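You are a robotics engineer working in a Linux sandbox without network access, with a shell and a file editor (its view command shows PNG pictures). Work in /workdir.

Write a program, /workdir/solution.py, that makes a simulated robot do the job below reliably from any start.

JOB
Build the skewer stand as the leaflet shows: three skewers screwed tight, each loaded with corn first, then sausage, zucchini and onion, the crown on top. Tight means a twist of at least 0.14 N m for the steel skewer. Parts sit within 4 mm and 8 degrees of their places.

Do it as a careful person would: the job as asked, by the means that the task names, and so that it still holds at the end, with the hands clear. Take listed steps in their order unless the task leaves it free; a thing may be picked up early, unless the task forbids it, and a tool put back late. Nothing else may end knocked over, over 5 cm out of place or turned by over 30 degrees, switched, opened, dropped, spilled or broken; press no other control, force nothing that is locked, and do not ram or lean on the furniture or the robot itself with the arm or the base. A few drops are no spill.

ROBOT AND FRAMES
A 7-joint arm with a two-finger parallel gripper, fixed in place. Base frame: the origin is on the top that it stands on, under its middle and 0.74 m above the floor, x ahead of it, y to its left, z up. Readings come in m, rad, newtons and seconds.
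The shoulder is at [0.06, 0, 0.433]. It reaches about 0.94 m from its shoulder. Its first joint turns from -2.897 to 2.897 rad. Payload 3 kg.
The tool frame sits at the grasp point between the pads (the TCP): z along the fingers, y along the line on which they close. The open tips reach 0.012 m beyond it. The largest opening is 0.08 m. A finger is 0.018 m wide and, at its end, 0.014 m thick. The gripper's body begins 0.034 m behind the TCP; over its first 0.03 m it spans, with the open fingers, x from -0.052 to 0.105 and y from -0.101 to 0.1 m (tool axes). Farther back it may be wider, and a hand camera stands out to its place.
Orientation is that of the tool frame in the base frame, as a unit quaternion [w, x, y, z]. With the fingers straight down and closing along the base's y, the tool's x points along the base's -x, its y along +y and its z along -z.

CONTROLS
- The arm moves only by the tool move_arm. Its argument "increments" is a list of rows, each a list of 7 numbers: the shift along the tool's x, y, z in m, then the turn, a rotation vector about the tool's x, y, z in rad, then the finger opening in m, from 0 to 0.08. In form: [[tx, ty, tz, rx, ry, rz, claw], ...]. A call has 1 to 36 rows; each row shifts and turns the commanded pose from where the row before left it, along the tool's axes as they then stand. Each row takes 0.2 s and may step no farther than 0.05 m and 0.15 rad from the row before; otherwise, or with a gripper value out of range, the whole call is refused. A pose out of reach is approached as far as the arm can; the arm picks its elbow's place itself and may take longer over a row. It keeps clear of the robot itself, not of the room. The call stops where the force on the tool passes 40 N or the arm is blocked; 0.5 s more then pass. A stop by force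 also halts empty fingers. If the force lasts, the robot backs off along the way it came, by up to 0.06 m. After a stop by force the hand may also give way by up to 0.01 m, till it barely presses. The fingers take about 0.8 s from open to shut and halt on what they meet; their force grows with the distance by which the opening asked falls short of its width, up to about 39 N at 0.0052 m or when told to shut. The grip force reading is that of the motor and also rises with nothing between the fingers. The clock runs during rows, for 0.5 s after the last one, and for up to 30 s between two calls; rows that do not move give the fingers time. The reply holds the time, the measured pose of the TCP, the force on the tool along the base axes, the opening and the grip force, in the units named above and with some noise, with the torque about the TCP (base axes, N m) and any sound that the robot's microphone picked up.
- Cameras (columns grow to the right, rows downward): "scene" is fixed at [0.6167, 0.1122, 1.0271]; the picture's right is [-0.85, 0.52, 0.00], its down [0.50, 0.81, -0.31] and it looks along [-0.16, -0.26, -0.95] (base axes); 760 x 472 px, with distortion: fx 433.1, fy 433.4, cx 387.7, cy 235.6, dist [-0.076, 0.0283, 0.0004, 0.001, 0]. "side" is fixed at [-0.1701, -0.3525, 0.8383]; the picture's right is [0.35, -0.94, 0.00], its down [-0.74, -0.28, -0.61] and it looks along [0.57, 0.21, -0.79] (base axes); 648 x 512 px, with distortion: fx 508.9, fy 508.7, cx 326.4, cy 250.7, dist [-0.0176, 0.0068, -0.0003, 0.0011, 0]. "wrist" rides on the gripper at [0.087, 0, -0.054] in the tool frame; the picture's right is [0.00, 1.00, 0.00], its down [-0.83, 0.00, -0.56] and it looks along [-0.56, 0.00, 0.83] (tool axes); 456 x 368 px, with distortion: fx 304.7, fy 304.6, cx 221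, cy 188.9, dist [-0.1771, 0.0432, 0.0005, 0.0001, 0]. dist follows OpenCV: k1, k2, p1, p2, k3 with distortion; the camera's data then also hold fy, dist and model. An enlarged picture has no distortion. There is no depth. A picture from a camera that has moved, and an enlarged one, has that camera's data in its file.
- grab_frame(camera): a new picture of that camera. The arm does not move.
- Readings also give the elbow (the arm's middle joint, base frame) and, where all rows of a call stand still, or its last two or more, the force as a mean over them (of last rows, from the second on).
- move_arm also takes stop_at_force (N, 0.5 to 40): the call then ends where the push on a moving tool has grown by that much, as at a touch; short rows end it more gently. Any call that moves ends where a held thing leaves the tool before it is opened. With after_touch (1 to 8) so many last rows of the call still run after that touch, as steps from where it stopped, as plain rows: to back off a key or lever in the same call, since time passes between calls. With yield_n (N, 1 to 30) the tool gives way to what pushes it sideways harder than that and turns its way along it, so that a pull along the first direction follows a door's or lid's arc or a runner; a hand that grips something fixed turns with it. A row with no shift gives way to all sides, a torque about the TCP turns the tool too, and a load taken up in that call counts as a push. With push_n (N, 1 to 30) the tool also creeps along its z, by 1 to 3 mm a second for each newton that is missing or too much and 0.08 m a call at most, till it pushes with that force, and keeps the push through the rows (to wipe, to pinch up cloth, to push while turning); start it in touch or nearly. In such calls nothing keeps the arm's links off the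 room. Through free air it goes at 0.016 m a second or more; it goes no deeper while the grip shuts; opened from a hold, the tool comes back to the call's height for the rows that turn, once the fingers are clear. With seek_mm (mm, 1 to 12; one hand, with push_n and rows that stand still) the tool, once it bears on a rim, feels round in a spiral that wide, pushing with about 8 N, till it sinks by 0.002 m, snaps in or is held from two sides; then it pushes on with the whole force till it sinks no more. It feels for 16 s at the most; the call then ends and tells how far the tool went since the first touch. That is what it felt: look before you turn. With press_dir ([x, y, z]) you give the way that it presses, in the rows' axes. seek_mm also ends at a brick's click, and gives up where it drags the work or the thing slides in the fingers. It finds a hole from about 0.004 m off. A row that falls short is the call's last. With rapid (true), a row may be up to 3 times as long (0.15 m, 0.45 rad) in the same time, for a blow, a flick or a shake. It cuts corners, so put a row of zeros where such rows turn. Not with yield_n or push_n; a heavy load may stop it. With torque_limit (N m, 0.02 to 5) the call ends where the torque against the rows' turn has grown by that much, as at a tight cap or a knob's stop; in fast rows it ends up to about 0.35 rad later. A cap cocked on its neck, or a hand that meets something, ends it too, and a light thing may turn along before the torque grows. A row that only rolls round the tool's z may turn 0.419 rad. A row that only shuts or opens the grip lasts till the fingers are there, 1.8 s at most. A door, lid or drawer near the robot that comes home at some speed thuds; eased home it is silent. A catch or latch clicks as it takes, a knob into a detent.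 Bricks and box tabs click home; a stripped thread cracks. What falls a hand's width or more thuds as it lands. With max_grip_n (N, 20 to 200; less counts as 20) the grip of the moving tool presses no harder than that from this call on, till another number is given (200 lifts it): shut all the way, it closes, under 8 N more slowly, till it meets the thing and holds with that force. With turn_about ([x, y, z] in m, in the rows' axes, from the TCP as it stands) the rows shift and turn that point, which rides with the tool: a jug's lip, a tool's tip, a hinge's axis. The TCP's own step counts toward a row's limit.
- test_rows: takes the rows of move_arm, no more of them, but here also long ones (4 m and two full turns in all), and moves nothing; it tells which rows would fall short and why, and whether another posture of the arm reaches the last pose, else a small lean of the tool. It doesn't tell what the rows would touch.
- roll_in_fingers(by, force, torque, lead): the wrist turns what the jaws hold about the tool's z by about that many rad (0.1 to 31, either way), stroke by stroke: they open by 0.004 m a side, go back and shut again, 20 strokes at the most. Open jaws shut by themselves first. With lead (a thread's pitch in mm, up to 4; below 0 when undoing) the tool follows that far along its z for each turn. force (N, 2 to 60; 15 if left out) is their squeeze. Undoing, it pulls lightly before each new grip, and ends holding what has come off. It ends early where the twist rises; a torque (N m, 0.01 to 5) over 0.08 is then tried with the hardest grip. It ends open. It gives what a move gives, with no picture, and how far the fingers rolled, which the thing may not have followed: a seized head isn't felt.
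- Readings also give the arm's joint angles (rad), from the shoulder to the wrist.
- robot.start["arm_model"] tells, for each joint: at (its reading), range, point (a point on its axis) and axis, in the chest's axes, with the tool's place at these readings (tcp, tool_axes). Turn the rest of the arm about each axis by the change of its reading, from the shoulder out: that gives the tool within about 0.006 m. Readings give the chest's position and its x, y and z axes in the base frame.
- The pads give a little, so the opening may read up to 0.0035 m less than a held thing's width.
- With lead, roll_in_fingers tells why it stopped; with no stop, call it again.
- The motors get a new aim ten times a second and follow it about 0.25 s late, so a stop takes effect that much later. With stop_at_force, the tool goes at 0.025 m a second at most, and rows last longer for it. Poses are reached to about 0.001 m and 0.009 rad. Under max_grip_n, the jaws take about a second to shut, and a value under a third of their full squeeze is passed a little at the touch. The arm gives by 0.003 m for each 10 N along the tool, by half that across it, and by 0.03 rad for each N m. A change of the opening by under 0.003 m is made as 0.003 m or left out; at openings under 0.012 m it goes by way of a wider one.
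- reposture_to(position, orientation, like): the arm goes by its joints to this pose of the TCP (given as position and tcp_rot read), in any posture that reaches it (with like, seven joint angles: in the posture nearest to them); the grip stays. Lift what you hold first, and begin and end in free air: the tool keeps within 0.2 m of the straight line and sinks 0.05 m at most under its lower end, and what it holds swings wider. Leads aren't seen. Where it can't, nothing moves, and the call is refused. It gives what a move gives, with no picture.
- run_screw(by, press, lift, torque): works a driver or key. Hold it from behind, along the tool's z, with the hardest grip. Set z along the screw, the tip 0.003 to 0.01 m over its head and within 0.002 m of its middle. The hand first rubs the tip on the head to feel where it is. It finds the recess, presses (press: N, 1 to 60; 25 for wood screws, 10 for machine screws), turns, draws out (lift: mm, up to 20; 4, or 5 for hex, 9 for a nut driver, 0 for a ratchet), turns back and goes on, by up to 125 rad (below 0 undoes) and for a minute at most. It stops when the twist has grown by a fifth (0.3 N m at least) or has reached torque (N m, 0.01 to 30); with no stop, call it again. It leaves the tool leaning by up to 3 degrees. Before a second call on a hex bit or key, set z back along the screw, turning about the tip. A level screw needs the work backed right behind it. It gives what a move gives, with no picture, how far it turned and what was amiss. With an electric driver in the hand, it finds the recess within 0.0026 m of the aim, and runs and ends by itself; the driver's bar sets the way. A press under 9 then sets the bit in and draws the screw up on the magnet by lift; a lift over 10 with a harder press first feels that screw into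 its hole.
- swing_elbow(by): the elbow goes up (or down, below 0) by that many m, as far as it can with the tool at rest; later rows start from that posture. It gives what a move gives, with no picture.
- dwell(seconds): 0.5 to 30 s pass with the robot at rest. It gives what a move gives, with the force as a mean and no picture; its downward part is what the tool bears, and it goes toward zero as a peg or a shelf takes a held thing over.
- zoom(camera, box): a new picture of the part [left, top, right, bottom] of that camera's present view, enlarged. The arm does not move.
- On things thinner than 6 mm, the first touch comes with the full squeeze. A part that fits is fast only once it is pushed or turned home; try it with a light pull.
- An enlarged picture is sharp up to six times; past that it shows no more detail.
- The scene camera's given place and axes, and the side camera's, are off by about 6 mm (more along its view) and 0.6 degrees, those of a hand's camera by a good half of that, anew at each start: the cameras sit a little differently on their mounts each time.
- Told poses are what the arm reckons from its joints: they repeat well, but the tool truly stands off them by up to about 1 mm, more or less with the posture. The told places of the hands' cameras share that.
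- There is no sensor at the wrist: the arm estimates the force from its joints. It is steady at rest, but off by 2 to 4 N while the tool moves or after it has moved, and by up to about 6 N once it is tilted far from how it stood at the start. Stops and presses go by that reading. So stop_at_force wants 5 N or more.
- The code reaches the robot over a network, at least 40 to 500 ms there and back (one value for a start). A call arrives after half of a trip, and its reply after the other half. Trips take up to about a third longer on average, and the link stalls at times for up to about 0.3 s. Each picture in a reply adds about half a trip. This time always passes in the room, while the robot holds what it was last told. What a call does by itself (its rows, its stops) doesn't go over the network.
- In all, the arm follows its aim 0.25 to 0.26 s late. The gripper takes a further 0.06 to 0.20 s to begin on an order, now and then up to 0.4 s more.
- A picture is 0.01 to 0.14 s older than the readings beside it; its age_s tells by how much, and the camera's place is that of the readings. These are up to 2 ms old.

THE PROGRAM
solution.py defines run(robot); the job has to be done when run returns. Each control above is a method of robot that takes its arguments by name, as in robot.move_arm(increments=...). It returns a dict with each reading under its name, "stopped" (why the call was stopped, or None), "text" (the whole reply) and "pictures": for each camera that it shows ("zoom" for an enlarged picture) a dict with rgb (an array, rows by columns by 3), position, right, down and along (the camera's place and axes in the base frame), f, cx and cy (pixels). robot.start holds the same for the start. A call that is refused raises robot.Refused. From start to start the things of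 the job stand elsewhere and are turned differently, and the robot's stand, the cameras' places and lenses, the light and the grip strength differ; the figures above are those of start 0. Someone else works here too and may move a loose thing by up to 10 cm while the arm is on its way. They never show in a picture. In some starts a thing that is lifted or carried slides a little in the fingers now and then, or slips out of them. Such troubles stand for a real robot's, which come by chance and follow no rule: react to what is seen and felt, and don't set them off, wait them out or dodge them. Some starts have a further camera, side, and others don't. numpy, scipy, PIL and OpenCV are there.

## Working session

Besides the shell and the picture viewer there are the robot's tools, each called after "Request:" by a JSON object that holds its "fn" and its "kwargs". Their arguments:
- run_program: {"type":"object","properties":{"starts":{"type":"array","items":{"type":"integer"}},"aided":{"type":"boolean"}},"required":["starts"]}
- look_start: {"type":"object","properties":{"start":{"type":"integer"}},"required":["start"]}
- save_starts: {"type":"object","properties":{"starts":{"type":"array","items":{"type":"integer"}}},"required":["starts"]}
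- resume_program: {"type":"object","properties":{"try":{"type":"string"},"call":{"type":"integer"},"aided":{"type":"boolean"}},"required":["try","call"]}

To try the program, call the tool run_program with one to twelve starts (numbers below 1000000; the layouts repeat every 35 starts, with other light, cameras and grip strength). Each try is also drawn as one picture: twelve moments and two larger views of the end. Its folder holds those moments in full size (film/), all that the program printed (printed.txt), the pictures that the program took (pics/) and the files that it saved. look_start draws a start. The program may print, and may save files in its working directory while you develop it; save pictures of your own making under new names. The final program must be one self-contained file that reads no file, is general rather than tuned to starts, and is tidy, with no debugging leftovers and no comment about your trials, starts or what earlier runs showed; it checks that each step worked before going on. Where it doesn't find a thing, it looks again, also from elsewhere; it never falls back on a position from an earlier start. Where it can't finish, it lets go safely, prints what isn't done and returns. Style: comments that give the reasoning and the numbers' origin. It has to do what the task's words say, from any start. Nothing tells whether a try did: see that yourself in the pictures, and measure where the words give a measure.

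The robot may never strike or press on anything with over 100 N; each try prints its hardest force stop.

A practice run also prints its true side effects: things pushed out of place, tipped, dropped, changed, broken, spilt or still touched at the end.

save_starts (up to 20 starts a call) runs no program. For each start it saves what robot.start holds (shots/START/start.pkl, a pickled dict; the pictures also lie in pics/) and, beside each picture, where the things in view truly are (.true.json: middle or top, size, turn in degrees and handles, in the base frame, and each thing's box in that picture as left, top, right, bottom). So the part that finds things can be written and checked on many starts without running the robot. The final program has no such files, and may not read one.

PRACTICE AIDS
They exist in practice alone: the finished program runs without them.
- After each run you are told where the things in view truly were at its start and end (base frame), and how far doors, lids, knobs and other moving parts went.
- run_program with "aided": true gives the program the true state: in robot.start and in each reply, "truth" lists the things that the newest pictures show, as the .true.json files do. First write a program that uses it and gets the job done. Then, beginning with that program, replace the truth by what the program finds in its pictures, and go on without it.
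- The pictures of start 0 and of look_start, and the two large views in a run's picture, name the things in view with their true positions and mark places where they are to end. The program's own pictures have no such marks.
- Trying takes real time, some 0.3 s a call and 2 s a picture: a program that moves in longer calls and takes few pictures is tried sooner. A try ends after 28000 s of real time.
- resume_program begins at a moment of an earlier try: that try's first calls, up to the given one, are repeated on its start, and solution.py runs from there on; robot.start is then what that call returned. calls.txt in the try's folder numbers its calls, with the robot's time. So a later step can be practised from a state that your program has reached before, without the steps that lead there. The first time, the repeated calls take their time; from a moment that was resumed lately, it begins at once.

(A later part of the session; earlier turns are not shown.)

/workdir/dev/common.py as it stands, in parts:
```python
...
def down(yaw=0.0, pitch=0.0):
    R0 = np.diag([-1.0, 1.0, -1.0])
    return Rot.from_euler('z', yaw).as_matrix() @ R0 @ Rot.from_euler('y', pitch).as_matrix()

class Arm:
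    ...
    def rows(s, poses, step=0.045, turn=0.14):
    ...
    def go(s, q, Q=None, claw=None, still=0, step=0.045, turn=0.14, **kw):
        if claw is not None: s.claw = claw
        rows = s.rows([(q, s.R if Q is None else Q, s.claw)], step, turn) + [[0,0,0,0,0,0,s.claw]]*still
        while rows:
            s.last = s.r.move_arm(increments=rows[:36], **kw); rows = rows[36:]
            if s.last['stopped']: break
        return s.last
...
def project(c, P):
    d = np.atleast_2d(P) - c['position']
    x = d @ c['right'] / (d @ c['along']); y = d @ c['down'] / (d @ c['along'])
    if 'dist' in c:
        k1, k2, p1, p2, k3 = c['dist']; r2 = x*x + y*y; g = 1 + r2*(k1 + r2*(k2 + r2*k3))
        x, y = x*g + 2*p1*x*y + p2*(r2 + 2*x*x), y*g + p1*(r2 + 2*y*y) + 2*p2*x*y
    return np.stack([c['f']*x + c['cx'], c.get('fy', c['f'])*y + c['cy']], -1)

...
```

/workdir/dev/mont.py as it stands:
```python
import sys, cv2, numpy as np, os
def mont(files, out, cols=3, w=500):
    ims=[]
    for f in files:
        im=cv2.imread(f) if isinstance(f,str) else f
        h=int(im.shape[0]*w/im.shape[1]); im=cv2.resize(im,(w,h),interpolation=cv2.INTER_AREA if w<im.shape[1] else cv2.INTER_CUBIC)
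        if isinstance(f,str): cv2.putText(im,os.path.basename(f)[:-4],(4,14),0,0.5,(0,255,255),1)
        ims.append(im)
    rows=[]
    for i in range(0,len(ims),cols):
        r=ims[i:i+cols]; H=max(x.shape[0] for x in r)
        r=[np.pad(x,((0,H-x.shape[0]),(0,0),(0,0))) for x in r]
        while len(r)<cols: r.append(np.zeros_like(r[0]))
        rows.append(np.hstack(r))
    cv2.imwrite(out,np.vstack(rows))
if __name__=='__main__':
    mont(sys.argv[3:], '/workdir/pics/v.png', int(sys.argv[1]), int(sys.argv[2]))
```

View /workdir/pics/v.png

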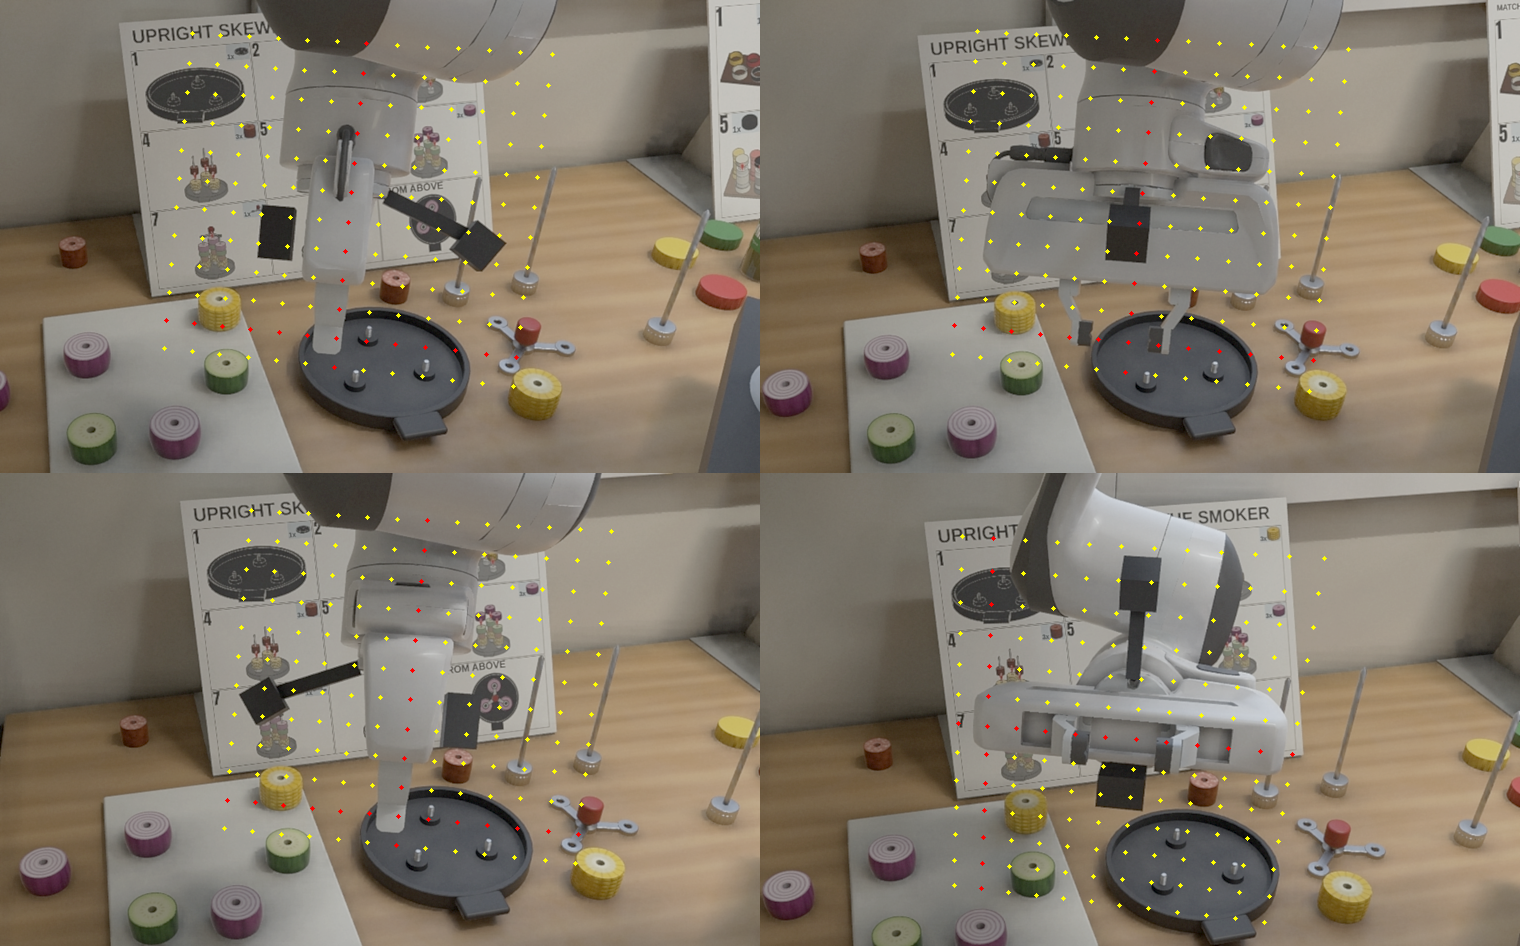

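```bash
cd /workdir; cat > dev/dims.py <<'EOF'
import sys; sys.path.insert(0,'dev')
from common import *
from mont import mont
import json
Mc=np.array([[0,1,0],[-0.8269,0,-0.5623],[-0.5623,0,0.8269]]).T
def load(f, cal=(-7.61e-3,-3.07e-3,6.48e-3,-5.38e-3,3.01e-3,1.8e-4)):
    c={k:(np.array(v) if isinstance(v,list) else v) for k,v in json.load(open(f[:-4]+'.json')).items()}
    c['rgb']=cv2.imread(f)[:,:,::-1]
    R=np.stack([c['right'],c['down'],c['along']],1)@Mc.T
    c['position']=c['position']+R@np.array(cal[:3]); M=Rot.from_rotvec(R@np.array(cal[3:])).as_matrix()
    for a in('right','down','along'): c[a]=M@c[a]
    return c
def circ(P,r,z,n=60):
    t=np.arange(n)*2*np.pi/n
    return np.stack([P[0]+r*np.cos(t),P[1]+r*np.sin(t),np.full(n,z)],1)
def draw(c,L,s=2,gam=0.7):
    im=cv2.resize((255*(c['rgb'][:,:,::-1]/255.)**gam).astype(np.uint8),None,fx=s,fy=s,interpolation=cv2.INTER_CUBIC)
    for pts in L:
        for q in project(c,pts): cv2.circle(im,tuple(np.round((q+0.5)*s-0.5).astype(int)),1,(0,0,255),-1)
    return im
if __name__=='__main__':
    d='runs/004_start1/pics/'; sk=(0.068,-0.425); pan=(0.2138,-0.3728); S=[(0.2153,-0.4146),(0.2492,-0.3506),(0.1768,-0.3532)]
    N=[circ(sk,0.013,0.018),circ(sk,0.014,0.0),circ(sk,0.003,0.018,12),circ(sk,0.003,0.148,12),circ(sk,0.0005,0.156,4)]
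    PP=[circ(pan,0.085,0.016,200),circ(pan,0.08,0.016,200),circ(pan,0.085,0,200),circ(pan,0.079,0.008,200)]+[circ(s,0.011,z,30) for s in S for z in (0.008,0.014)]
    vis=[draw(load(d+'024_zoom.png'),N),draw(load(d+'023_zoom.png'),N),draw(load(d+'017_zoom.png'),PP),draw(load('runs/003_start1/pics/013_zoom.png'),PP)]
    mont(vis,'pics/v.png',2,800)
EOF
python3 dev/dims.py
```

```text
(no output)
```

View /workdir/pics/v.png

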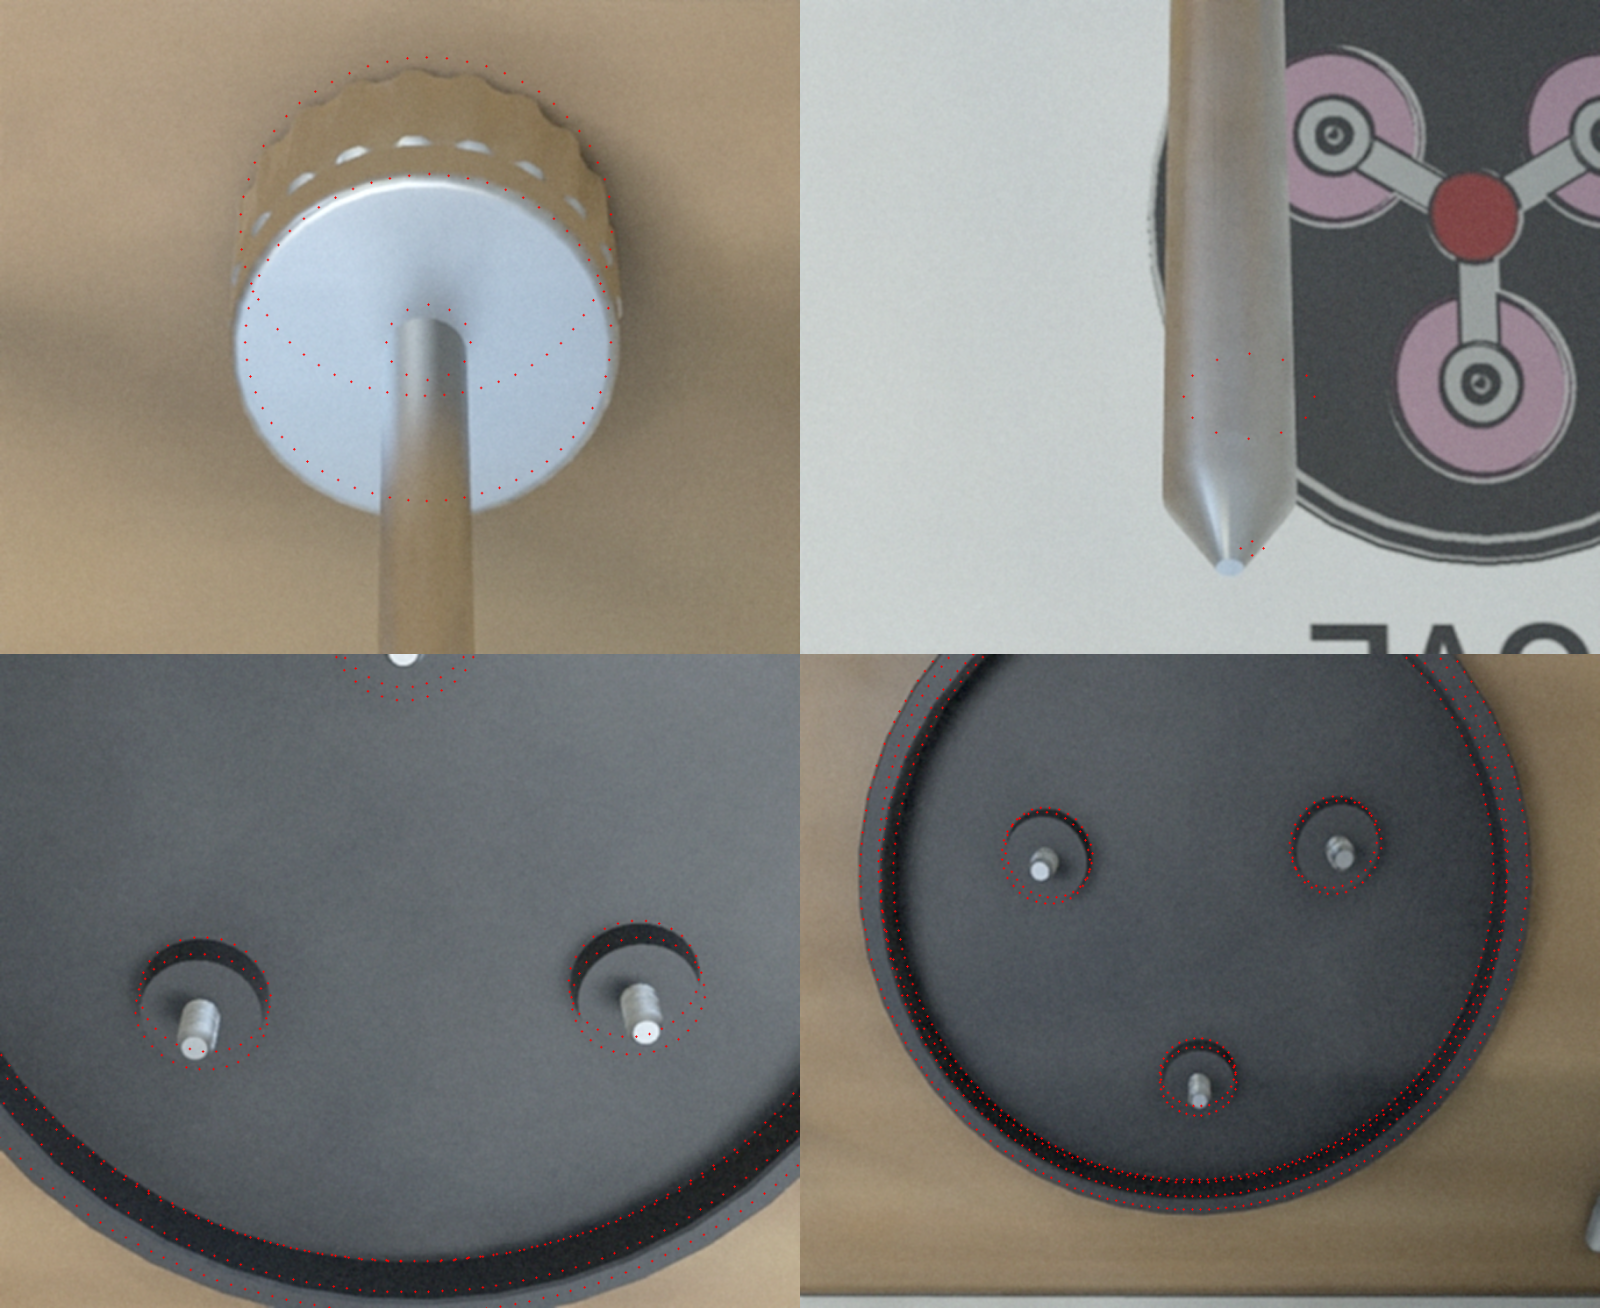

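```bash
cd /workdir; cat >> dev/common.py <<'EOF'

def tr(a, name, near):
    c = [t for t in a.last['truth'] if t['name'] == name]
    if not c: return None
    t = min(c, key=lambda t: np.linalg.norm(np.array(t['centre'][:2]) - near[:2]))
    return t['centre'], t['yaw'], t['tilt']

def slanted(yaw, a=0.62, b=0.14):
    u = np.array([a, b, -1.0]); u /= np.linalg.norm(u)
    y = np.array([0, 1.0, 0]) - u * u[1]; y /= np.linalg.norm(y)
    z = -u; x = np.cross(y, z)
    return down(yaw) @ np.stack([x, y, z], 1).T
EOF
cat > dev/e8.py <<'EOF'
def run(robot):
    a = Arm(robot); a.claw = 0.0
    st = np.array([0.1768, -0.353])
    def rep(tag):
        l = a.last
        print(tag, l['time'], l['position'], 'F', l['wrist_force'], 'T', l['wrist_torque'], l['opening'], l['grip_force'], tr(a, 'steel skewer', st), tr(a, 'skewer pan', st), (l['stopped'] or '')[:60], [x for x in l['text'].split('\n') if 'sound' in x])
    a.go(a.p, claw=0.04, still=1)
    a.go([*st, 0.21]); 
    c = np.array([0.003, 0, 0.009])
    for yaw in (60, 90, 120, -170):
        Q = slanted(np.radians(yaw))
        r = robot.test_rows(increments=a.rows([(np.array([*st, 0.2]) - Q @ c, Q, 0.04), (np.array([*st, 0.025]) - Q @ c, Q, 0.04)], 0.1, 0.3)); print(yaw, r['text'])
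    Q = slanted(np.radians(75))
    a.go(np.array([*st, 0.21]) - Q @ c, Q); rep('above'); print(a.last['joint angles'])
    robot.grab_frame(camera='wrist')
    for h in (0.1, 0.05, 0.025):
        a.go(np.array([*st, h]) - Q @ c, Q, step=0.015, stop_at_force=8); rep('down'); print(a.last['joint angles'])
        robot.grab_frame(camera='wrist')
    robot.zoom(camera='side', box=[230, 180, 430, 380])
    for i in range(5):
        t0 = a.last['wrist_torque'][2]
        a.go(a.p, claw=0.0, still=2); rep('shut')
        ax = -a.R.T @ np.array([0, 0, 1.0])
        a.last = robot.move_arm(increments=[[0, 0, 0, *map(float, ax * 0.02), 0.0]] * 4, turn_about=list(c)); rep('turned')
        for k in range(2):
            a.last = robot.dwell(seconds=0.5); rep('  dwell')
        a.last = robot.move_arm(increments=[[0, 0, 0, 0, 0, 0, 0.04]] * 2); a.claw = 0.04; rep('opened')
    robot.grab_frame(camera='wrist')
EOF
cat dev/common.py dev/e8.py > solution.py
```

```text
(no output)
```

Request:
{"fn": "resume_program", "kwargs": {"try": "006_start1", "call": 47, "aided": true}}

```text
start 1: the program ran to its end; ended at 115 s after 41 calls; force stops 0; side effects: none; picture: runs/011_start1/film.png
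truly, at the start (base frame, m): skewer pan middle [0.214, -0.361, 0.013], turned -178.0 degrees; corn wheel middle [0.604, -0.125, 0.014], turned -86.0 degrees; sausage slice middle [0.362, -0.224, 0.022], turned 36.0 degrees; zucchini slice middle [0.623, -0.416, 0.011], turned 179.0 degrees; onion slice middle [0.49, -0.135, 0.012], turned -133.0 degrees; corn wheel middle [0.282, -0.208, 0.014], turned 39.0 degrees; sausage slice middle [0.561, -0.463, 0.022], turned 44.0 degrees; zucchini slice middle [0.512, -0.229, 0.02], turned 60.0 degrees; onion slice middle [0.578, -0.3, 0.017], turned -179.0 degrees; corn wheel middle [0.324, -0.085, 0.014], turned -58.0 degrees; sausage slice middle [0.537, -0.542, 0.013], turned 153.0 degrees; zucchini slice middle [0.461, -0.432, 0.02], turned 85.0 degrees; onion slice middle [0.475, -0.304, 0.021], turned 154.0 degrees; skewer crown middle [-0.011, -0.311, 0.017], turned -168.0 degrees; steel skewer middle [0.068, -0.425, 0.078], turned 163.0 degrees; steel skewer middle [0.006, -0.417, 0.078], turned 158.0 degrees
truly, at the end (base frame, m): skewer pan middle [0.213, -0.361, 0.013], turned -178.0 degrees; corn wheel middle [0.604, -0.125, 0.014], turned -86.0 degrees; sausage slice middle [0.362, -0.224, 0.022], turned 36.0 degrees; zucchini slice middle [0.623, -0.416, 0.011], turned 179.0 degrees; onion slice middle [0.49, -0.135, 0.012], turned -133.0 degrees; corn wheel middle [0.282, -0.208, 0.014], turned 39.0 degrees; sausage slice middle [0.561, -0.463, 0.022], turned 44.0 degrees; zucchini slice middle [0.512, -0.229, 0.02], turned 60.0 degrees; onion slice middle [0.578, -0.3, 0.017], turned -179.0 degrees; corn wheel middle [0.324, -0.085, 0.014], turned -58.0 degrees; sausage slice middle [0.537, -0.542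, 0.013], turned 153.0 degrees; zucchini slice middle [0.461, -0.432, 0.02], turned 85.0 degrees; onion slice middle [0.475, -0.304, 0.021], turned 154.0 degrees; skewer crown middle [-0.011, -0.311, 0.017], turned -168.0 degrees; steel skewer middle [0.177, -0.353, 0.092], turned 164.0 degrees; steel skewer middle [0.006, -0.417, 0.078], turned 158.0 degrees
hut 97.1 [0.1797, -0.3476, 0.0313] F [-2.4, 2.4, 0.5] T [-0.12, -0.45, 0.18] 0.0277 38.1 ([0.177, -0.353, 0.092], 173.0, 0) ([0.213, -0.361, 0.013], -178.0, 0)  []
turned 98.6 [0.1801, -0.3479, 0.0313] F [-3.8, 2.9, 0.6] T [-0.08, -0.53, 0.43] 0.0276 37.9 ([0.177, -0.353, 0.092], 169.0, 0) ([0.213, -0.361, 0.013], -178.0, 0)  []
  dwell 99.7 [0.1801, -0.3479, 0.0313] F [-3.7, 3.2, 0.8] T [-0.08, -0.48, 0.34] 0.0276 38.0 ([0.177, -0.353, 0.092], 169.0, 0) ([0.213, -0.361, 0.013], -178.0, 0)  []
  dwell 100.8 [0.1801, -0.3479, 0.0313] F [-3.4, 3.0, 0.5] T [-0.09, -0.48, 0.3] 0.0276 37.5 ([0.177, -0.353, 0.092], 169.0, 0) ([0.213, -0.361, 0.013], -178.0, 0)  []
opened 102.0 [0.1802, -0.3479, 0.0312] F [-1.5, 2.2, 1.2] T [-0.01, -0.3, 0.21] 0.0396 0.1 ([0.177, -0.353, 0.092], 169.0, 0) ([0.213, -0.361, 0.013], -178.0, 0)  []
shut 103.5 [0.1801, -0.3479, 0.0313] F [-1.8, 2.1, 1.3] T [-0.06, -0.41, 0.09] 0.0277 38.0 ([0.177, -0.353, 0.092], 169.0, 0) ([0.213, -0.361, 0.013], -178.0, 0)  []
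turned 104.9 [0.1805, -0.3481, 0.0312] F [-2.5, 1.1, 1.7] T [0.14, -0.36, 0.32] 0.0276 38.3 ([0.177, -0.353, 0.092], 165.0, 0) ([0.213, -0.361, 0.013], -178.0, 0)  []
  dwell 106.0 [0.1805, -0.3481, 0.0312] F [-2.6, 1.7, 2.0] T [0.14, -0.3, 0.26] 0.0276 37.9 ([0.177, -0.353, 0.092], 165.0, 0) ([0.213, -0.361, 0.013], -178.0, 0)  []
  dwell 107.1 [0.1805, -0.3481, 0.0312] F [-2.7, 1.9, 2.0] T [0.13, -0.29, 0.23] 0.0276 37.9 ([0.177, -0.353, 0.092], 164.0, 0) ([0.213, -0.361, 0.013], -178.0, 0)  []
opened 108.4 [0.1806, -0.3481, 0.0311] F [-0.3, 0.7, 1.5] T [0.13, -0.09, 0.15] 0.0396 0.0 ([0.177, -0.353, 0.092], 164.0, 0) ([0.213, -0.361, 0.013], -178.0, 0)  []
shut 109.8 [0.1805, -0.348, 0.0311] F [-0.9, 1.0, 1.7] T [0.04, -0.21, 0.12] 0.0277 37.5 ([0.177, -0.353, 0.092], 164.0, 0) ([0.213, -0.361, 0.013], -178.0, 0)  []
turned 111.3 [0.181, -0.3481, 0.0313] F [-1.5, 2.3, 0.1] T [-0.09, -0.41, 0.36] 0.0276 37.7 ([0.177, -0.353, 0.092], 164.0, 0) ([0.213, -0.361, 0.013], -178.0, 0)  []
  dwell 112.4 [0.181, -0.3481, 0.0313] F [-1.2, 2.0, 0.1] T [-0.13, -0.39, 0.27] 0.0276 37.7 ([0.177, -0.353, 0.092], 164.0, 0) ([0.213, -0.361, 0.013], -178.0, 0)  []
  dwell 113.5 [0.1813, -0.348, 0.0314] F [-2.0, 3.4, 0.6] T [-0.08, -0.36, 0.27] 0.0276 38.0 ([0.177, -0.353, 0.092], 164.0, 0) ([0.213, -0.361, 0.013], -178.0, 0)  []
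opened 114.8 [0.1815, -0.3481, 0.0313] F [-0.3, 0.6, 0.6] T [0.05, -0.11, 0.03] 0.0396 0.1 ([0.177, -0.353, 0.092], 164.0, 0) ([0.213, -0.361, 0.013], -178.0, 0)  []
```

```bash
cd /workdir; cut -c1-200 runs/011_start1/printed.txt | head -32; python3 dev/mont.py 3 500 $(ls runs/011_start1/pics/*.png | tail -6)
```

```text
60 every row is in reach
90 every row is in reach
120 every row is in reach
-170 would fall short: row 9, 10, 11, 12 (row 9: joint 7 at its end (1 is at the shoulder); short by 0.0 m and 0.07 rad; another posture of the arm reaches the last pose)
above 72.3 [0.1803, -0.3468, 0.2164] F [-1.3, 1.0, -0.5] T [-0.08, -0.12, 0.01] 0.0396 0.0 ([0.177, -0.353, 0.092], -179.0, 0) ([0.213, -0.361, 0.013], -178.0, 0)  []
[-1.042, -0.051, -0.208, 2.815, -1.71, 0.393, -0.955]
down 77.6 [0.1785, -0.345, 0.1059] F [-1.4, 1.5, 0.9] T [-0.18, -0.23, 0.1] 0.0396 0.1 ([0.177, -0.353, 0.092], -179.0, 0) ([0.213, -0.361, 0.013], -178.0, 0)  []
[-1.037, 0.382, -0.148, 2.623, -2.136, 0.433, -0.394]
down 80.4 [0.18, -0.3455, 0.056] F [-1.5, 1.2, 0.9] T [-0.06, -0.17, 0.13] 0.0396 0.1 ([0.177, -0.353, 0.092], -179.0, 0) ([0.213, -0.361, 0.013], -178.0, 0)  []
[-1.054, 0.562, -0.099, 2.529, -2.243, 0.492, -0.239]
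down 82.3 [0.1792, -0.3471, 0.0315] F [-0.3, 1.3, 0.9] T [-0.07, -0.2, 0.16] 0.0396 0.0 ([0.177, -0.353, 0.092], -179.0, 0) ([0.213, -0.361, 0.013], -178.0, 0)  []
[-1.065, 0.648, -0.082, 2.48, -2.283, 0.518, -0.185]
shut 84.2 [0.1789, -0.347, 0.0313] F [-2.1, 1.9, 1.0] T [-0.15, -0.36, 0.07] 0.0277 37.8 ([0.177, -0.353, 0.092], -179.0, 0) ([0.213, -0.361, 0.013], -178.0, 0)  []
turned 85.7 [0.1793, -0.3472, 0.0313] F [-3.1, 1.3, 1.4] T [0.01, -0.58, 0.28] 0.0277 38.4 ([0.177, -0.353, 0.092], 177.0, 0) ([0.213, -0.361, 0.013], -178.0, 0)  []
  dwell 86.8 [0.1793, -0.3472, 0.0313] F [-1.9, 0.8, 1.0] T [-0.02, -0.55, 0.24] 0.0277 37.7 ([0.177, -0.353, 0.092], 177.0, 0) ([0.213, -0.361, 0.013], -178.0, 0)  []
  dwell 88.0 [0.1793, -0.3472, 0.0313] F [-3.2, 1.7, 1.6] T [0.01, -0.52, 0.21] 0.0277 38.1 ([0.177, -0.353, 0.092], 177.0, 0) ([0.213, -0.361, 0.013], -178.0, 0)  []
opened 89.2 [0.1797, -0.3475, 0.0311] F [-1.4, 0.4, 1.6] T [0.07, -0.28, 0.15] 0.0397 0.0 ([0.177, -0.353, 0.092], 177.0, 0) ([0.213, -0.361, 0.013], -178.0, 0)  []
shut 90.8 [0.1793, -0.3474, 0.0312] F [-3.7, 1.0, 1.4] T [-0.01, -0.4, 0.1] 0.0277 38.5 ([0.177, -0.353, 0.092], 177.0, 0) ([0.213, -0.361, 0.013], -178.0, 0)  []
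turned 92.2 [0.1796, -0.3476, 0.0313] F [-4.0, 1.6, 0.1] T [-0.08, -0.65, 0.36] 0.0276 37.8 ([0.177, -0.353, 0.092], 173.0, 0) ([0.213, -0.361, 0.013], -178.0, 0)  []
  dwell 93.3 [0.1796, -0.3476, 0.0313] F [-5.2, 2.8, 0.6] T [-0.06, -0.73, 0.37] 0.0276 37.9 ([0.177, -0.353, 0.092], 173.0, 0) ([0.213, -0.361, 0.013], -178.0, 0)  []
  dwell 94.5 [0.1796, -0.3476, 0.0313] F [-4.4, 2.2, 0.1] T [-0.15, -0.87, 0.4] 0.0276 38.4 ([0.177, -0.353, 0.092], 173.0, 0) ([0.213, -0.361, 0.013], -178.0, 0)  []
opened 95.7 [0.1797, -0.3477, 0.0312] F [-1.9, 2.1, 0.3] T [-0.06, -0.3, 0.19] 0.0396 0.0 ([0.177, -0.353, 0.092], 173.0, 0) ([0.213, -0.361, 0.013], -178.0, 0)  []
shut 97.1 [0.1797, -0.3476, 0.0313] F [-2.4, 2.4, 0.5] T [-0.12, -0.45, 0.18] 0.0277 38.1 ([0.177, -0.353, 0.092], 173.0, 0) ([0.213, -0.361, 0.013], -178.0, 0)  []
turned 98.6 [0.1801, -0.3479, 0.0313] F [-3.8, 2.9, 0.6] T [-0.08, -0.53, 0.43] 0.0276 37.9 ([0.177, -0.353, 0.092], 169.0, 0) ([0.213, -0.361, 0.013], -178.0, 0)  []
  dwell 99.7 [0.1801, -0.3479, 0.0313] F [-3.7, 3.2, 0.8] T [-0.08, -0.48, 0.34] 0.0276 38.0 ([0.177, -0.353, 0.092], 169.0, 0) ([0.213, -0.361, 0.013], -178.0, 0)  []
  dwell 100.8 [0.1801, -0.3479, 0.0313] F [-3.4, 3.0, 0.5] T [-0.09, -0.48, 0.3] 0.0276 37.5 ([0.177, -0.353, 0.092], 169.0, 0) ([0.213, -0.361, 0.013], -178.0, 0)  []
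opened 102.0 [0.1802, -0.3479, 0.0312] F [-1.5, 2.2, 1.2] T [-0.01, -0.3, 0.21] 0.0396 0.1 ([0.177, -0.353, 0.092], 169.0, 0) ([0.213, -0.361, 0.013], -178.0, 0)  []
shut 103.5 [0.1801, -0.3479, 0.0313] F [-1.8, 2.1, 1.3] T [-0.06, -0.41, 0.09] 0.0277 38.0 ([0.177, -0.353, 0.092], 169.0, 0) ([0.213, -0.361, 0.013], -178.0, 0)  []
turned 104.9 [0.1805, -0.3481, 0.0312] F [-2.5, 1.1, 1.7] T [0.14, -0.36, 0.32] 0.0276 38.3 ([0.177, -0.353, 0.092], 165.0, 0) ([0.213, -0.361, 0.013], -178.0, 0)  []
  dwell 106.0 [0.1805, -0.3481, 0.0312] F [-2.6, 1.7, 2.0] T [0.14, -0.3, 0.26] 0.0276 37.9 ([0.177, -0.353, 0.092], 165.0, 0) ([0.213, -0.361, 0.013], -178.0, 0)  []
  dwell 107.1 [0.1805, -0.3481, 0.0312] F [-2.7, 1.9, 2.0] T [0.13, -0.29, 0.23] 0.0276 37.9 ([0.177, -0.353, 0.092], 164.0, 0) ([0.213, -0.361, 0.013], -178.0, 0)  []
opened 108.4 [0.1806, -0.3481, 0.0311] F [-0.3, 0.7, 1.5] T [0.13, -0.09, 0.15] 0.0396 0.0 ([0.177, -0.353, 0.092], 164.0, 0) ([0.213, -0.361, 0.013], -178.0, 0)  []
```

View /workdir/pics/v.png

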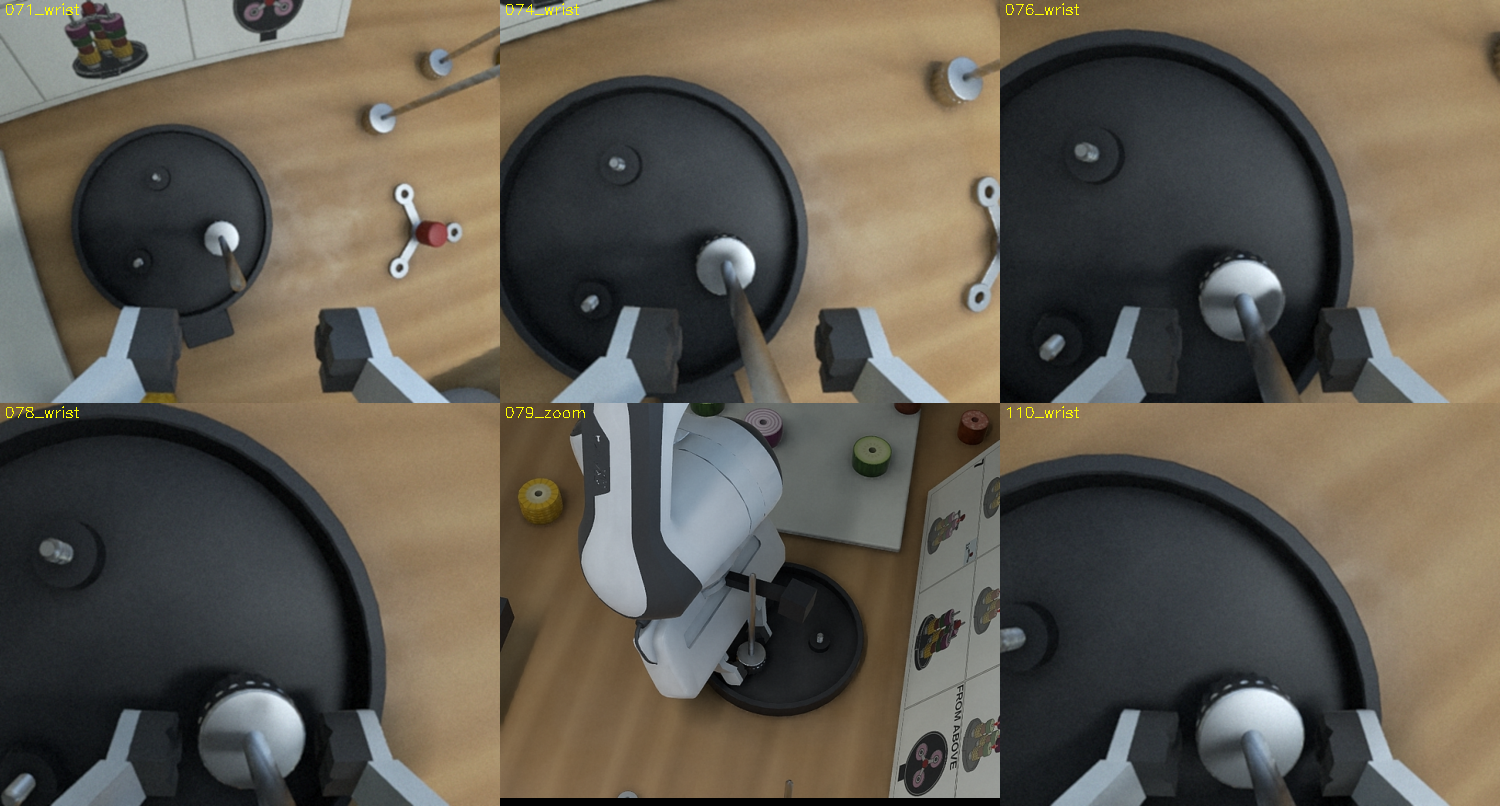

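```bash
cd /workdir; tail -1 runs/011_start1/calls.txt; cat > dev/e9.py <<'EOF'
def run(robot):
    a = Arm(robot); a.claw = 0.04
    st = np.array([0.1768, -0.353])
    def rep(tag, name, at):
        l = a.last
        print(tag, l['time'], l['position'], 'F', l['wrist_force'], l['opening'], l['grip_force'], tr(a, name, np.array(at)), (l['stopped'] or '')[:60], l['text'].split('\n')[12:])
    a.go(a.p + [0, 0, 0.19])
    Q = down(-np.pi/2)
    a.go([0.25, -0.3, 0.25], down(0)); a.go([0.25, -0.3, 0.25], Q)
    for name, P, w in (('corn wheel', [0.282, -0.208, 0.014], 0.0), ('sausage slice', [0.362, -0.224, 0.022], 0.0), ('zucchini slice', [0.461, -0.432, 0.02], 0.0), ('onion slice', [0.475, -0.304, 0.021], 0.0)):
        a.go([P[0], P[1], 0.23], Q, claw=0.065)
        a.go([P[0], P[1], P[2] + 0.004], Q); robot.grab_frame(camera='wrist')
        a.go(a.p, claw=w, still=1, max_grip_n=20); rep('shut', name, P)
        a.go([P[0], P[1], 0.23], Q); rep('up', name, P)
        a.go([*st, 0.2], Q); rep('over', name, st)
        robot.grab_frame(camera='wrist')
        a.go([*st, 0.143], Q, step=0.01, stop_at_force=6); rep('on', name, st)
        robot.grab_frame(camera='wrist')
        a.go(a.p, claw=0.06, still=3); rep('open', name, st)
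        robot.grab_frame(camera='wrist')
        a.go([*st, 0.23], Q); rep('off', name, st)
EOF
cat dev/common.py dev/e9.py > solution.py
```

```text
88 114.9 s grab_frame
```

Request:
{"fn": "resume_program", "kwargs": {"try": "011_start1", "call": 88, "aided": true}}

```text
start 1: the program ran to its end; ended at 186 s after 51 calls; force stops 0; side effects: none; picture: runs/012_start1/film.png
truly, at the start (base frame, m): skewer pan middle [0.214, -0.361, 0.013], turned -178.0 degrees; corn wheel middle [0.604, -0.125, 0.014], turned -86.0 degrees; sausage slice middle [0.362, -0.224, 0.022], turned 36.0 degrees; zucchini slice middle [0.623, -0.416, 0.011], turned 179.0 degrees; onion slice middle [0.49, -0.135, 0.012], turned -133.0 degrees; corn wheel middle [0.282, -0.208, 0.014], turned 39.0 degrees; sausage slice middle [0.561, -0.463, 0.022], turned 44.0 degrees; zucchini slice middle [0.512, -0.229, 0.02], turned 60.0 degrees; onion slice middle [0.578, -0.3, 0.017], turned -179.0 degrees; corn wheel middle [0.324, -0.085, 0.014], turned -58.0 degrees; sausage slice middle [0.537, -0.542, 0.013], turned 153.0 degrees; zucchini slice middle [0.461, -0.432, 0.02], turned 85.0 degrees; onion slice middle [0.475, -0.304, 0.021], turned 154.0 degrees; skewer crown middle [-0.011, -0.311, 0.017], turned -168.0 degrees; steel skewer middle [0.068, -0.425, 0.078], turned 163.0 degrees; steel skewer middle [0.006, -0.417, 0.078], turned 158.0 degrees
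truly, at the end (base frame, m): skewer pan middle [0.213, -0.361, 0.013], turned -178.0 degrees; corn wheel middle [0.604, -0.125, 0.014], turned -86.0 degrees; sausage slice middle [0.177, -0.354, 0.073], turned 34.0 degrees; zucchini slice middle [0.623, -0.416, 0.011], turned 179.0 degrees; onion slice middle [0.49, -0.135, 0.012], turned -133.0 degrees; corn wheel middle [0.176, -0.353, 0.046], turned 40.0 degrees; sausage slice middle [0.561, -0.463, 0.022], turned 44.0 degrees; zucchini slice middle [0.512, -0.229, 0.02], turned 60.0 degrees; onion slice middle [0.578, -0.3, 0.017], turned -179.0 degrees; corn wheel middle [0.324, -0.085, 0.014], turned -58.0 degrees; sausage slice middle [0.537, -0.542, 0.013], turned 153.0 degrees; zucchini slice middle [0.176, -0.353, 0.097], turned 86.0 degrees; onion slice middle [0.176, -0.353, 0.12], turned 155.0 degrees; skewer crown middle [-0.011, -0.311, 0.017], turned -168.0 degrees; steel skewer middle [0.177, -0.353, 0.092], turned 164.0 degrees; steel skewer middle [0.006, -0.417, 0.078], turned 158.0 degrees
.0, 0)  []
shut 142.5 [0.3617, -0.224, 0.026] F [0.2, 0.4, 1.8] 0.0308 18.2 ([0.362, -0.225, 0.022], 36.0, 0)  ['chest axes: [[1.0, 0.0, 0.0], [0.0, 1.0, 0.0], [0.0, 0.0, 1.0]]']
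up 144.2 [0.3626, -0.2239, 0.2304] F [0.7, 0.0, -0.3] 0.0308 17.6 ([0.363, -0.225, 0.227], 36.0, 0)  []
over 146.8 [0.1778, -0.3539, 0.1987] F [-0.1, -0.2, -0.5] 0.0308 18.0 ([0.178, -0.355, 0.195], 36.0, 0)  []
on 148.6 [0.1772, -0.3538, 0.1843] F [-0.7, 0.1, 0.3] 0.0308 18.0 ([0.177, -0.355, 0.181], 36.0, 1) stopped in row 3: the force on the tool changed by as much a ["stopped in row 3: the force on the tool changed by as much as was asked; the commanded pose now lies on the row's line, as far along as the tool got"]
open 150.6 [0.1771, -0.3537, 0.1843] F [-0.2, -0.2, 0.1] 0.0598 0.0 ([0.177, -0.353, 0.073], 34.0, 0)  ['chest axes: [[1.0, 0.0, 0.0], [0.0, 1.0, 0.0], [0.0, 0.0, 1.0]]']
off 152.6 [0.1766, -0.3533, 0.231] F [-0.6, -1.2, -0.1] 0.0598 0.1 ([0.177, -0.353, 0.073], 34.0, 0)  []
shut 159.0 [0.4621, -0.4334, 0.0245] F [0.2, 0.2, 0.6] 0.0403 17.2 ([0.462, -0.432, 0.02], 86.0, 0)  ['chest axes: [[1.0, 0.0, 0.0], [0.0, 1.0, 0.0], [0.0, 0.0, 1.0]]']
up 160.6 [0.4606, -0.4318, 0.2303] F [-0.1, -0.8, 0.3] 0.0403 17.1 ([0.461, -0.431, 0.226], 86.0, 0)  []
over 162.6 [0.1763, -0.3522, 0.2007] F [0.2, -0.2, 0.1] 0.0403 17.3 ([0.177, -0.351, 0.196], 86.0, 0)  []
on 165.7 [0.177, -0.3532, 0.1421] F [-1.1, -0.3, 0.0] 0.0403 17.4 ([0.177, -0.352, 0.138], 87.0, 0)  []
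open 167.5 [0.1773, -0.3532, 0.1424] F [-0.5, -0.1, 0.7] 0.0602 0.0 ([0.176, -0.353, 0.097], 86.0, 0)  ['chest axes: [[1.0, 0.0, 0.0], [0.0, 1.0, 0.0], [0.0, 0.0, 1.0]]']
off 168.7 [0.1776, -0.3526, 0.2303] F [-0.1, -2.0, -0.6] 0.0602 0.1 ([0.176, -0.353, 0.097], 86.0, 0)  []
shut 174.7 [0.4758, -0.3059, 0.0246] F [-0.7, 0.5, 0.7] 0.044 17.1 ([0.476, -0.304, 0.021], 154.0, 0)  ['chest axes: [[1.0, 0.0, 0.0], [0.0, 1.0, 0.0], [0.0, 0.0, 1.0]]']
up 176.3 [0.474, -0.3029, 0.2299] F [0.4, -0.7, -0.3] 0.044 17.8 ([0.474, -0.301, 0.226], 155.0, 0)  []
over 179.1 [0.1776, -0.3538, 0.2005] F [1.0, -0.2, -0.4] 0.044 17.5 ([0.178, -0.352, 0.197], 155.0, 0)  []
on 182.2 [0.1768, -0.3539, 0.1419] F [0.0, -1.5, -0.7] 0.044 17.5 ([0.177, -0.352, 0.139], 155.0, 0)  []
open 184.4 [0.1768, -0.3525, 0.1422] F [1.3, -0.4, 0.4] 0.06 0.1 ([0.176, -0.353, 0.12], 155.0, 0)  ['chest axes: [[1.0, 0.0, 0.0], [0.0, 1.0, 0.0], [0.0, 0.0, 1.0]]']
off 186.4 [0.1772, -0.3539, 0.2302] F [-0.8, -0.8, 0.0] 0.06 0.0 ([0.176, -0.353, 0.12], 155.0, 0)  []
```

```bash
cd /workdir; cut -c1-300 runs/012_start1/printed.txt | head -7; python3 dev/mont.py 4 400 $(ls runs/012_start1/pics/*.png | tail -16)
```

```text
shut 126.9 [0.2821, -0.2071, 0.0177] F [-0.6, 0.5, 0.6] 0.0457 18.2 ([0.282, -0.208, 0.014], 39.0, 0)  ['chest axes: [[1.0, 0.0, 0.0], [0.0, 1.0, 0.0], [0.0, 0.0, 1.0]]']
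up 128.6 [0.2821, -0.2073, 0.2302] F [0.1, -0.9, 0.4] 0.0457 17.9 ([0.282, -0.208, 0.227], 39.0, 0)  []
over 131.0 [0.1784, -0.3542, 0.1993] F [0.6, -0.6, 1.1] 0.0457 18.7 ([0.178, -0.355, 0.196], 39.0, 0)  []
on 132.7 [0.1778, -0.3526, 0.1853] F [-0.6, -0.8, -0.5] 0.0457 18.0 ([0.178, -0.354, 0.182], 39.0, 0) stopped in row 3: the force on the tool changed by as much a ["stopped in row 3: the force on the tool changed by as much as was asked; the commanded pose now lies on the row's line, as far along as
open 135.3 [0.1777, -0.3541, 0.1856] F [-0.7, -0.8, 0.0] 0.0598 0.0 ([0.176, -0.353, 0.046], 40.0, 0)  ['chest axes: [[1.0, 0.0, 0.0], [0.0, 1.0, 0.0], [0.0, 0.0, 1.0]]', 'heard: thud']
off 136.3 [0.1759, -0.3525, 0.2286] F [0.8, 0.1, -1.2] 0.0598 0.0 ([0.176, -0.353, 0.046], 40.0, 0)  []
shut 142.5 [0.3617, -0.224, 0.026] F [0.2, 0.4, 1.8] 0.0308 18.2 ([0.362, -0.225, 0.022], 36.0, 0)  ['chest axes: [[1.0, 0.0, 0.0], [0.0, 1.0, 0.0], [0.0, 0.0, 1.0]]']
```

View /workdir/pics/v.png

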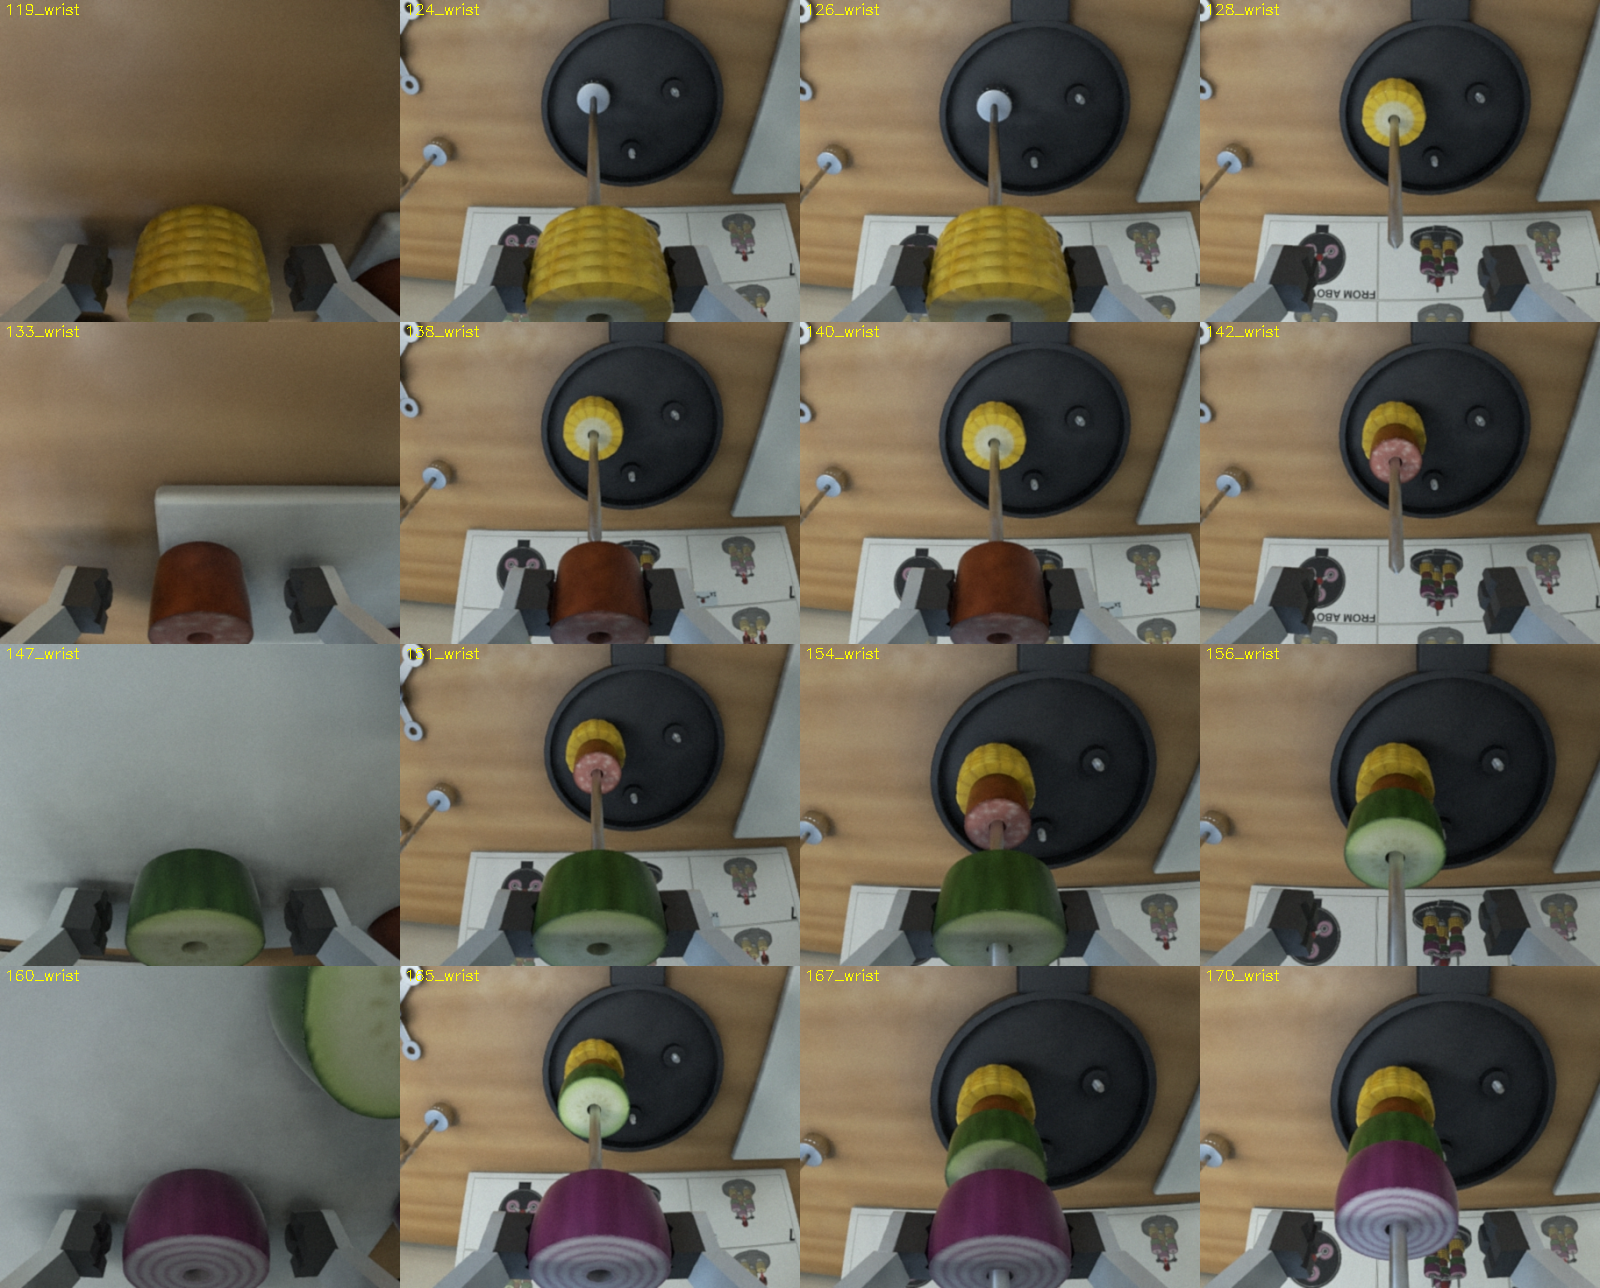

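```bash
cd /workdir; cat > dev/data.py <<'EOF'
import sys; sys.path.insert(0,'/workdir/dev')
from common import *
from mont import mont
import json, glob
def start(s): return pickle.load(open(f'/workdir/shots/{s}/start.pkl','rb'))
def truth(s):
    T={}
    for f in glob.glob(f'/workdir/shots/{s}/pics/*.true.json'):
        for t in json.load(open(f))['things']: T[(t['name'],tuple(t['centre']))]=t
    return list(T.values())
def topdown(c,o,th,ext=(-0.6,0.6,-0.45,0.5),res=0.002,z=0):
    u=np.arange(ext[0],ext[1],res); v=np.arange(ext[3],ext[2],-res); U,V=np.meshgrid(u,v)
    P=np.stack([o[0]+U*np.cos(th)-V*np.sin(th),o[1]+U*np.sin(th)+V*np.cos(th),U*0+z],-1).reshape(-1,3)
    q=project(c,P).reshape(*U.shape,2).astype(np.float32)
    return cv2.remap(c['rgb'][:,:,::-1],q[...,0],q[...,1],cv2.INTER_LINEAR)
EOF
python3 - <<'EOF'
import sys; sys.path.insert(0,'dev')
from data import *
vis=[]
for s in range(18,35):
    d=start(s); T=truth(s); pan=[t for t in T if t['name']=='skewer pan'][0]
    th=np.radians(pan['yaw'])
    im=topdown(d['pictures']['scene'],pan['centre'],th)
    im=(255*(im/255.)**0.75).astype(np.uint8)
    def px(P):
        dd=np.array(P[:2])-pan['centre'][:2]; return (int((dd[0]*np.cos(th)+dd[1]*np.sin(th)+0.6)/0.002),int((0.5-(-dd[0]*np.sin(th)+dd[1]*np.cos(th)))/0.002))
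    cv2.circle(im,px([0.06,0]),4,(0,0,255),-1); cv2.line(im,px([0.06,0]),px([0.2,0]),(0,0,255),1)
    cv2.putText(im,str(s),(10,30),0,1,(0,255,255),2); vis.append(im)
mont(vis[:16],'pics/v.png',4,440)
EOF
```

```text
(no output)
```

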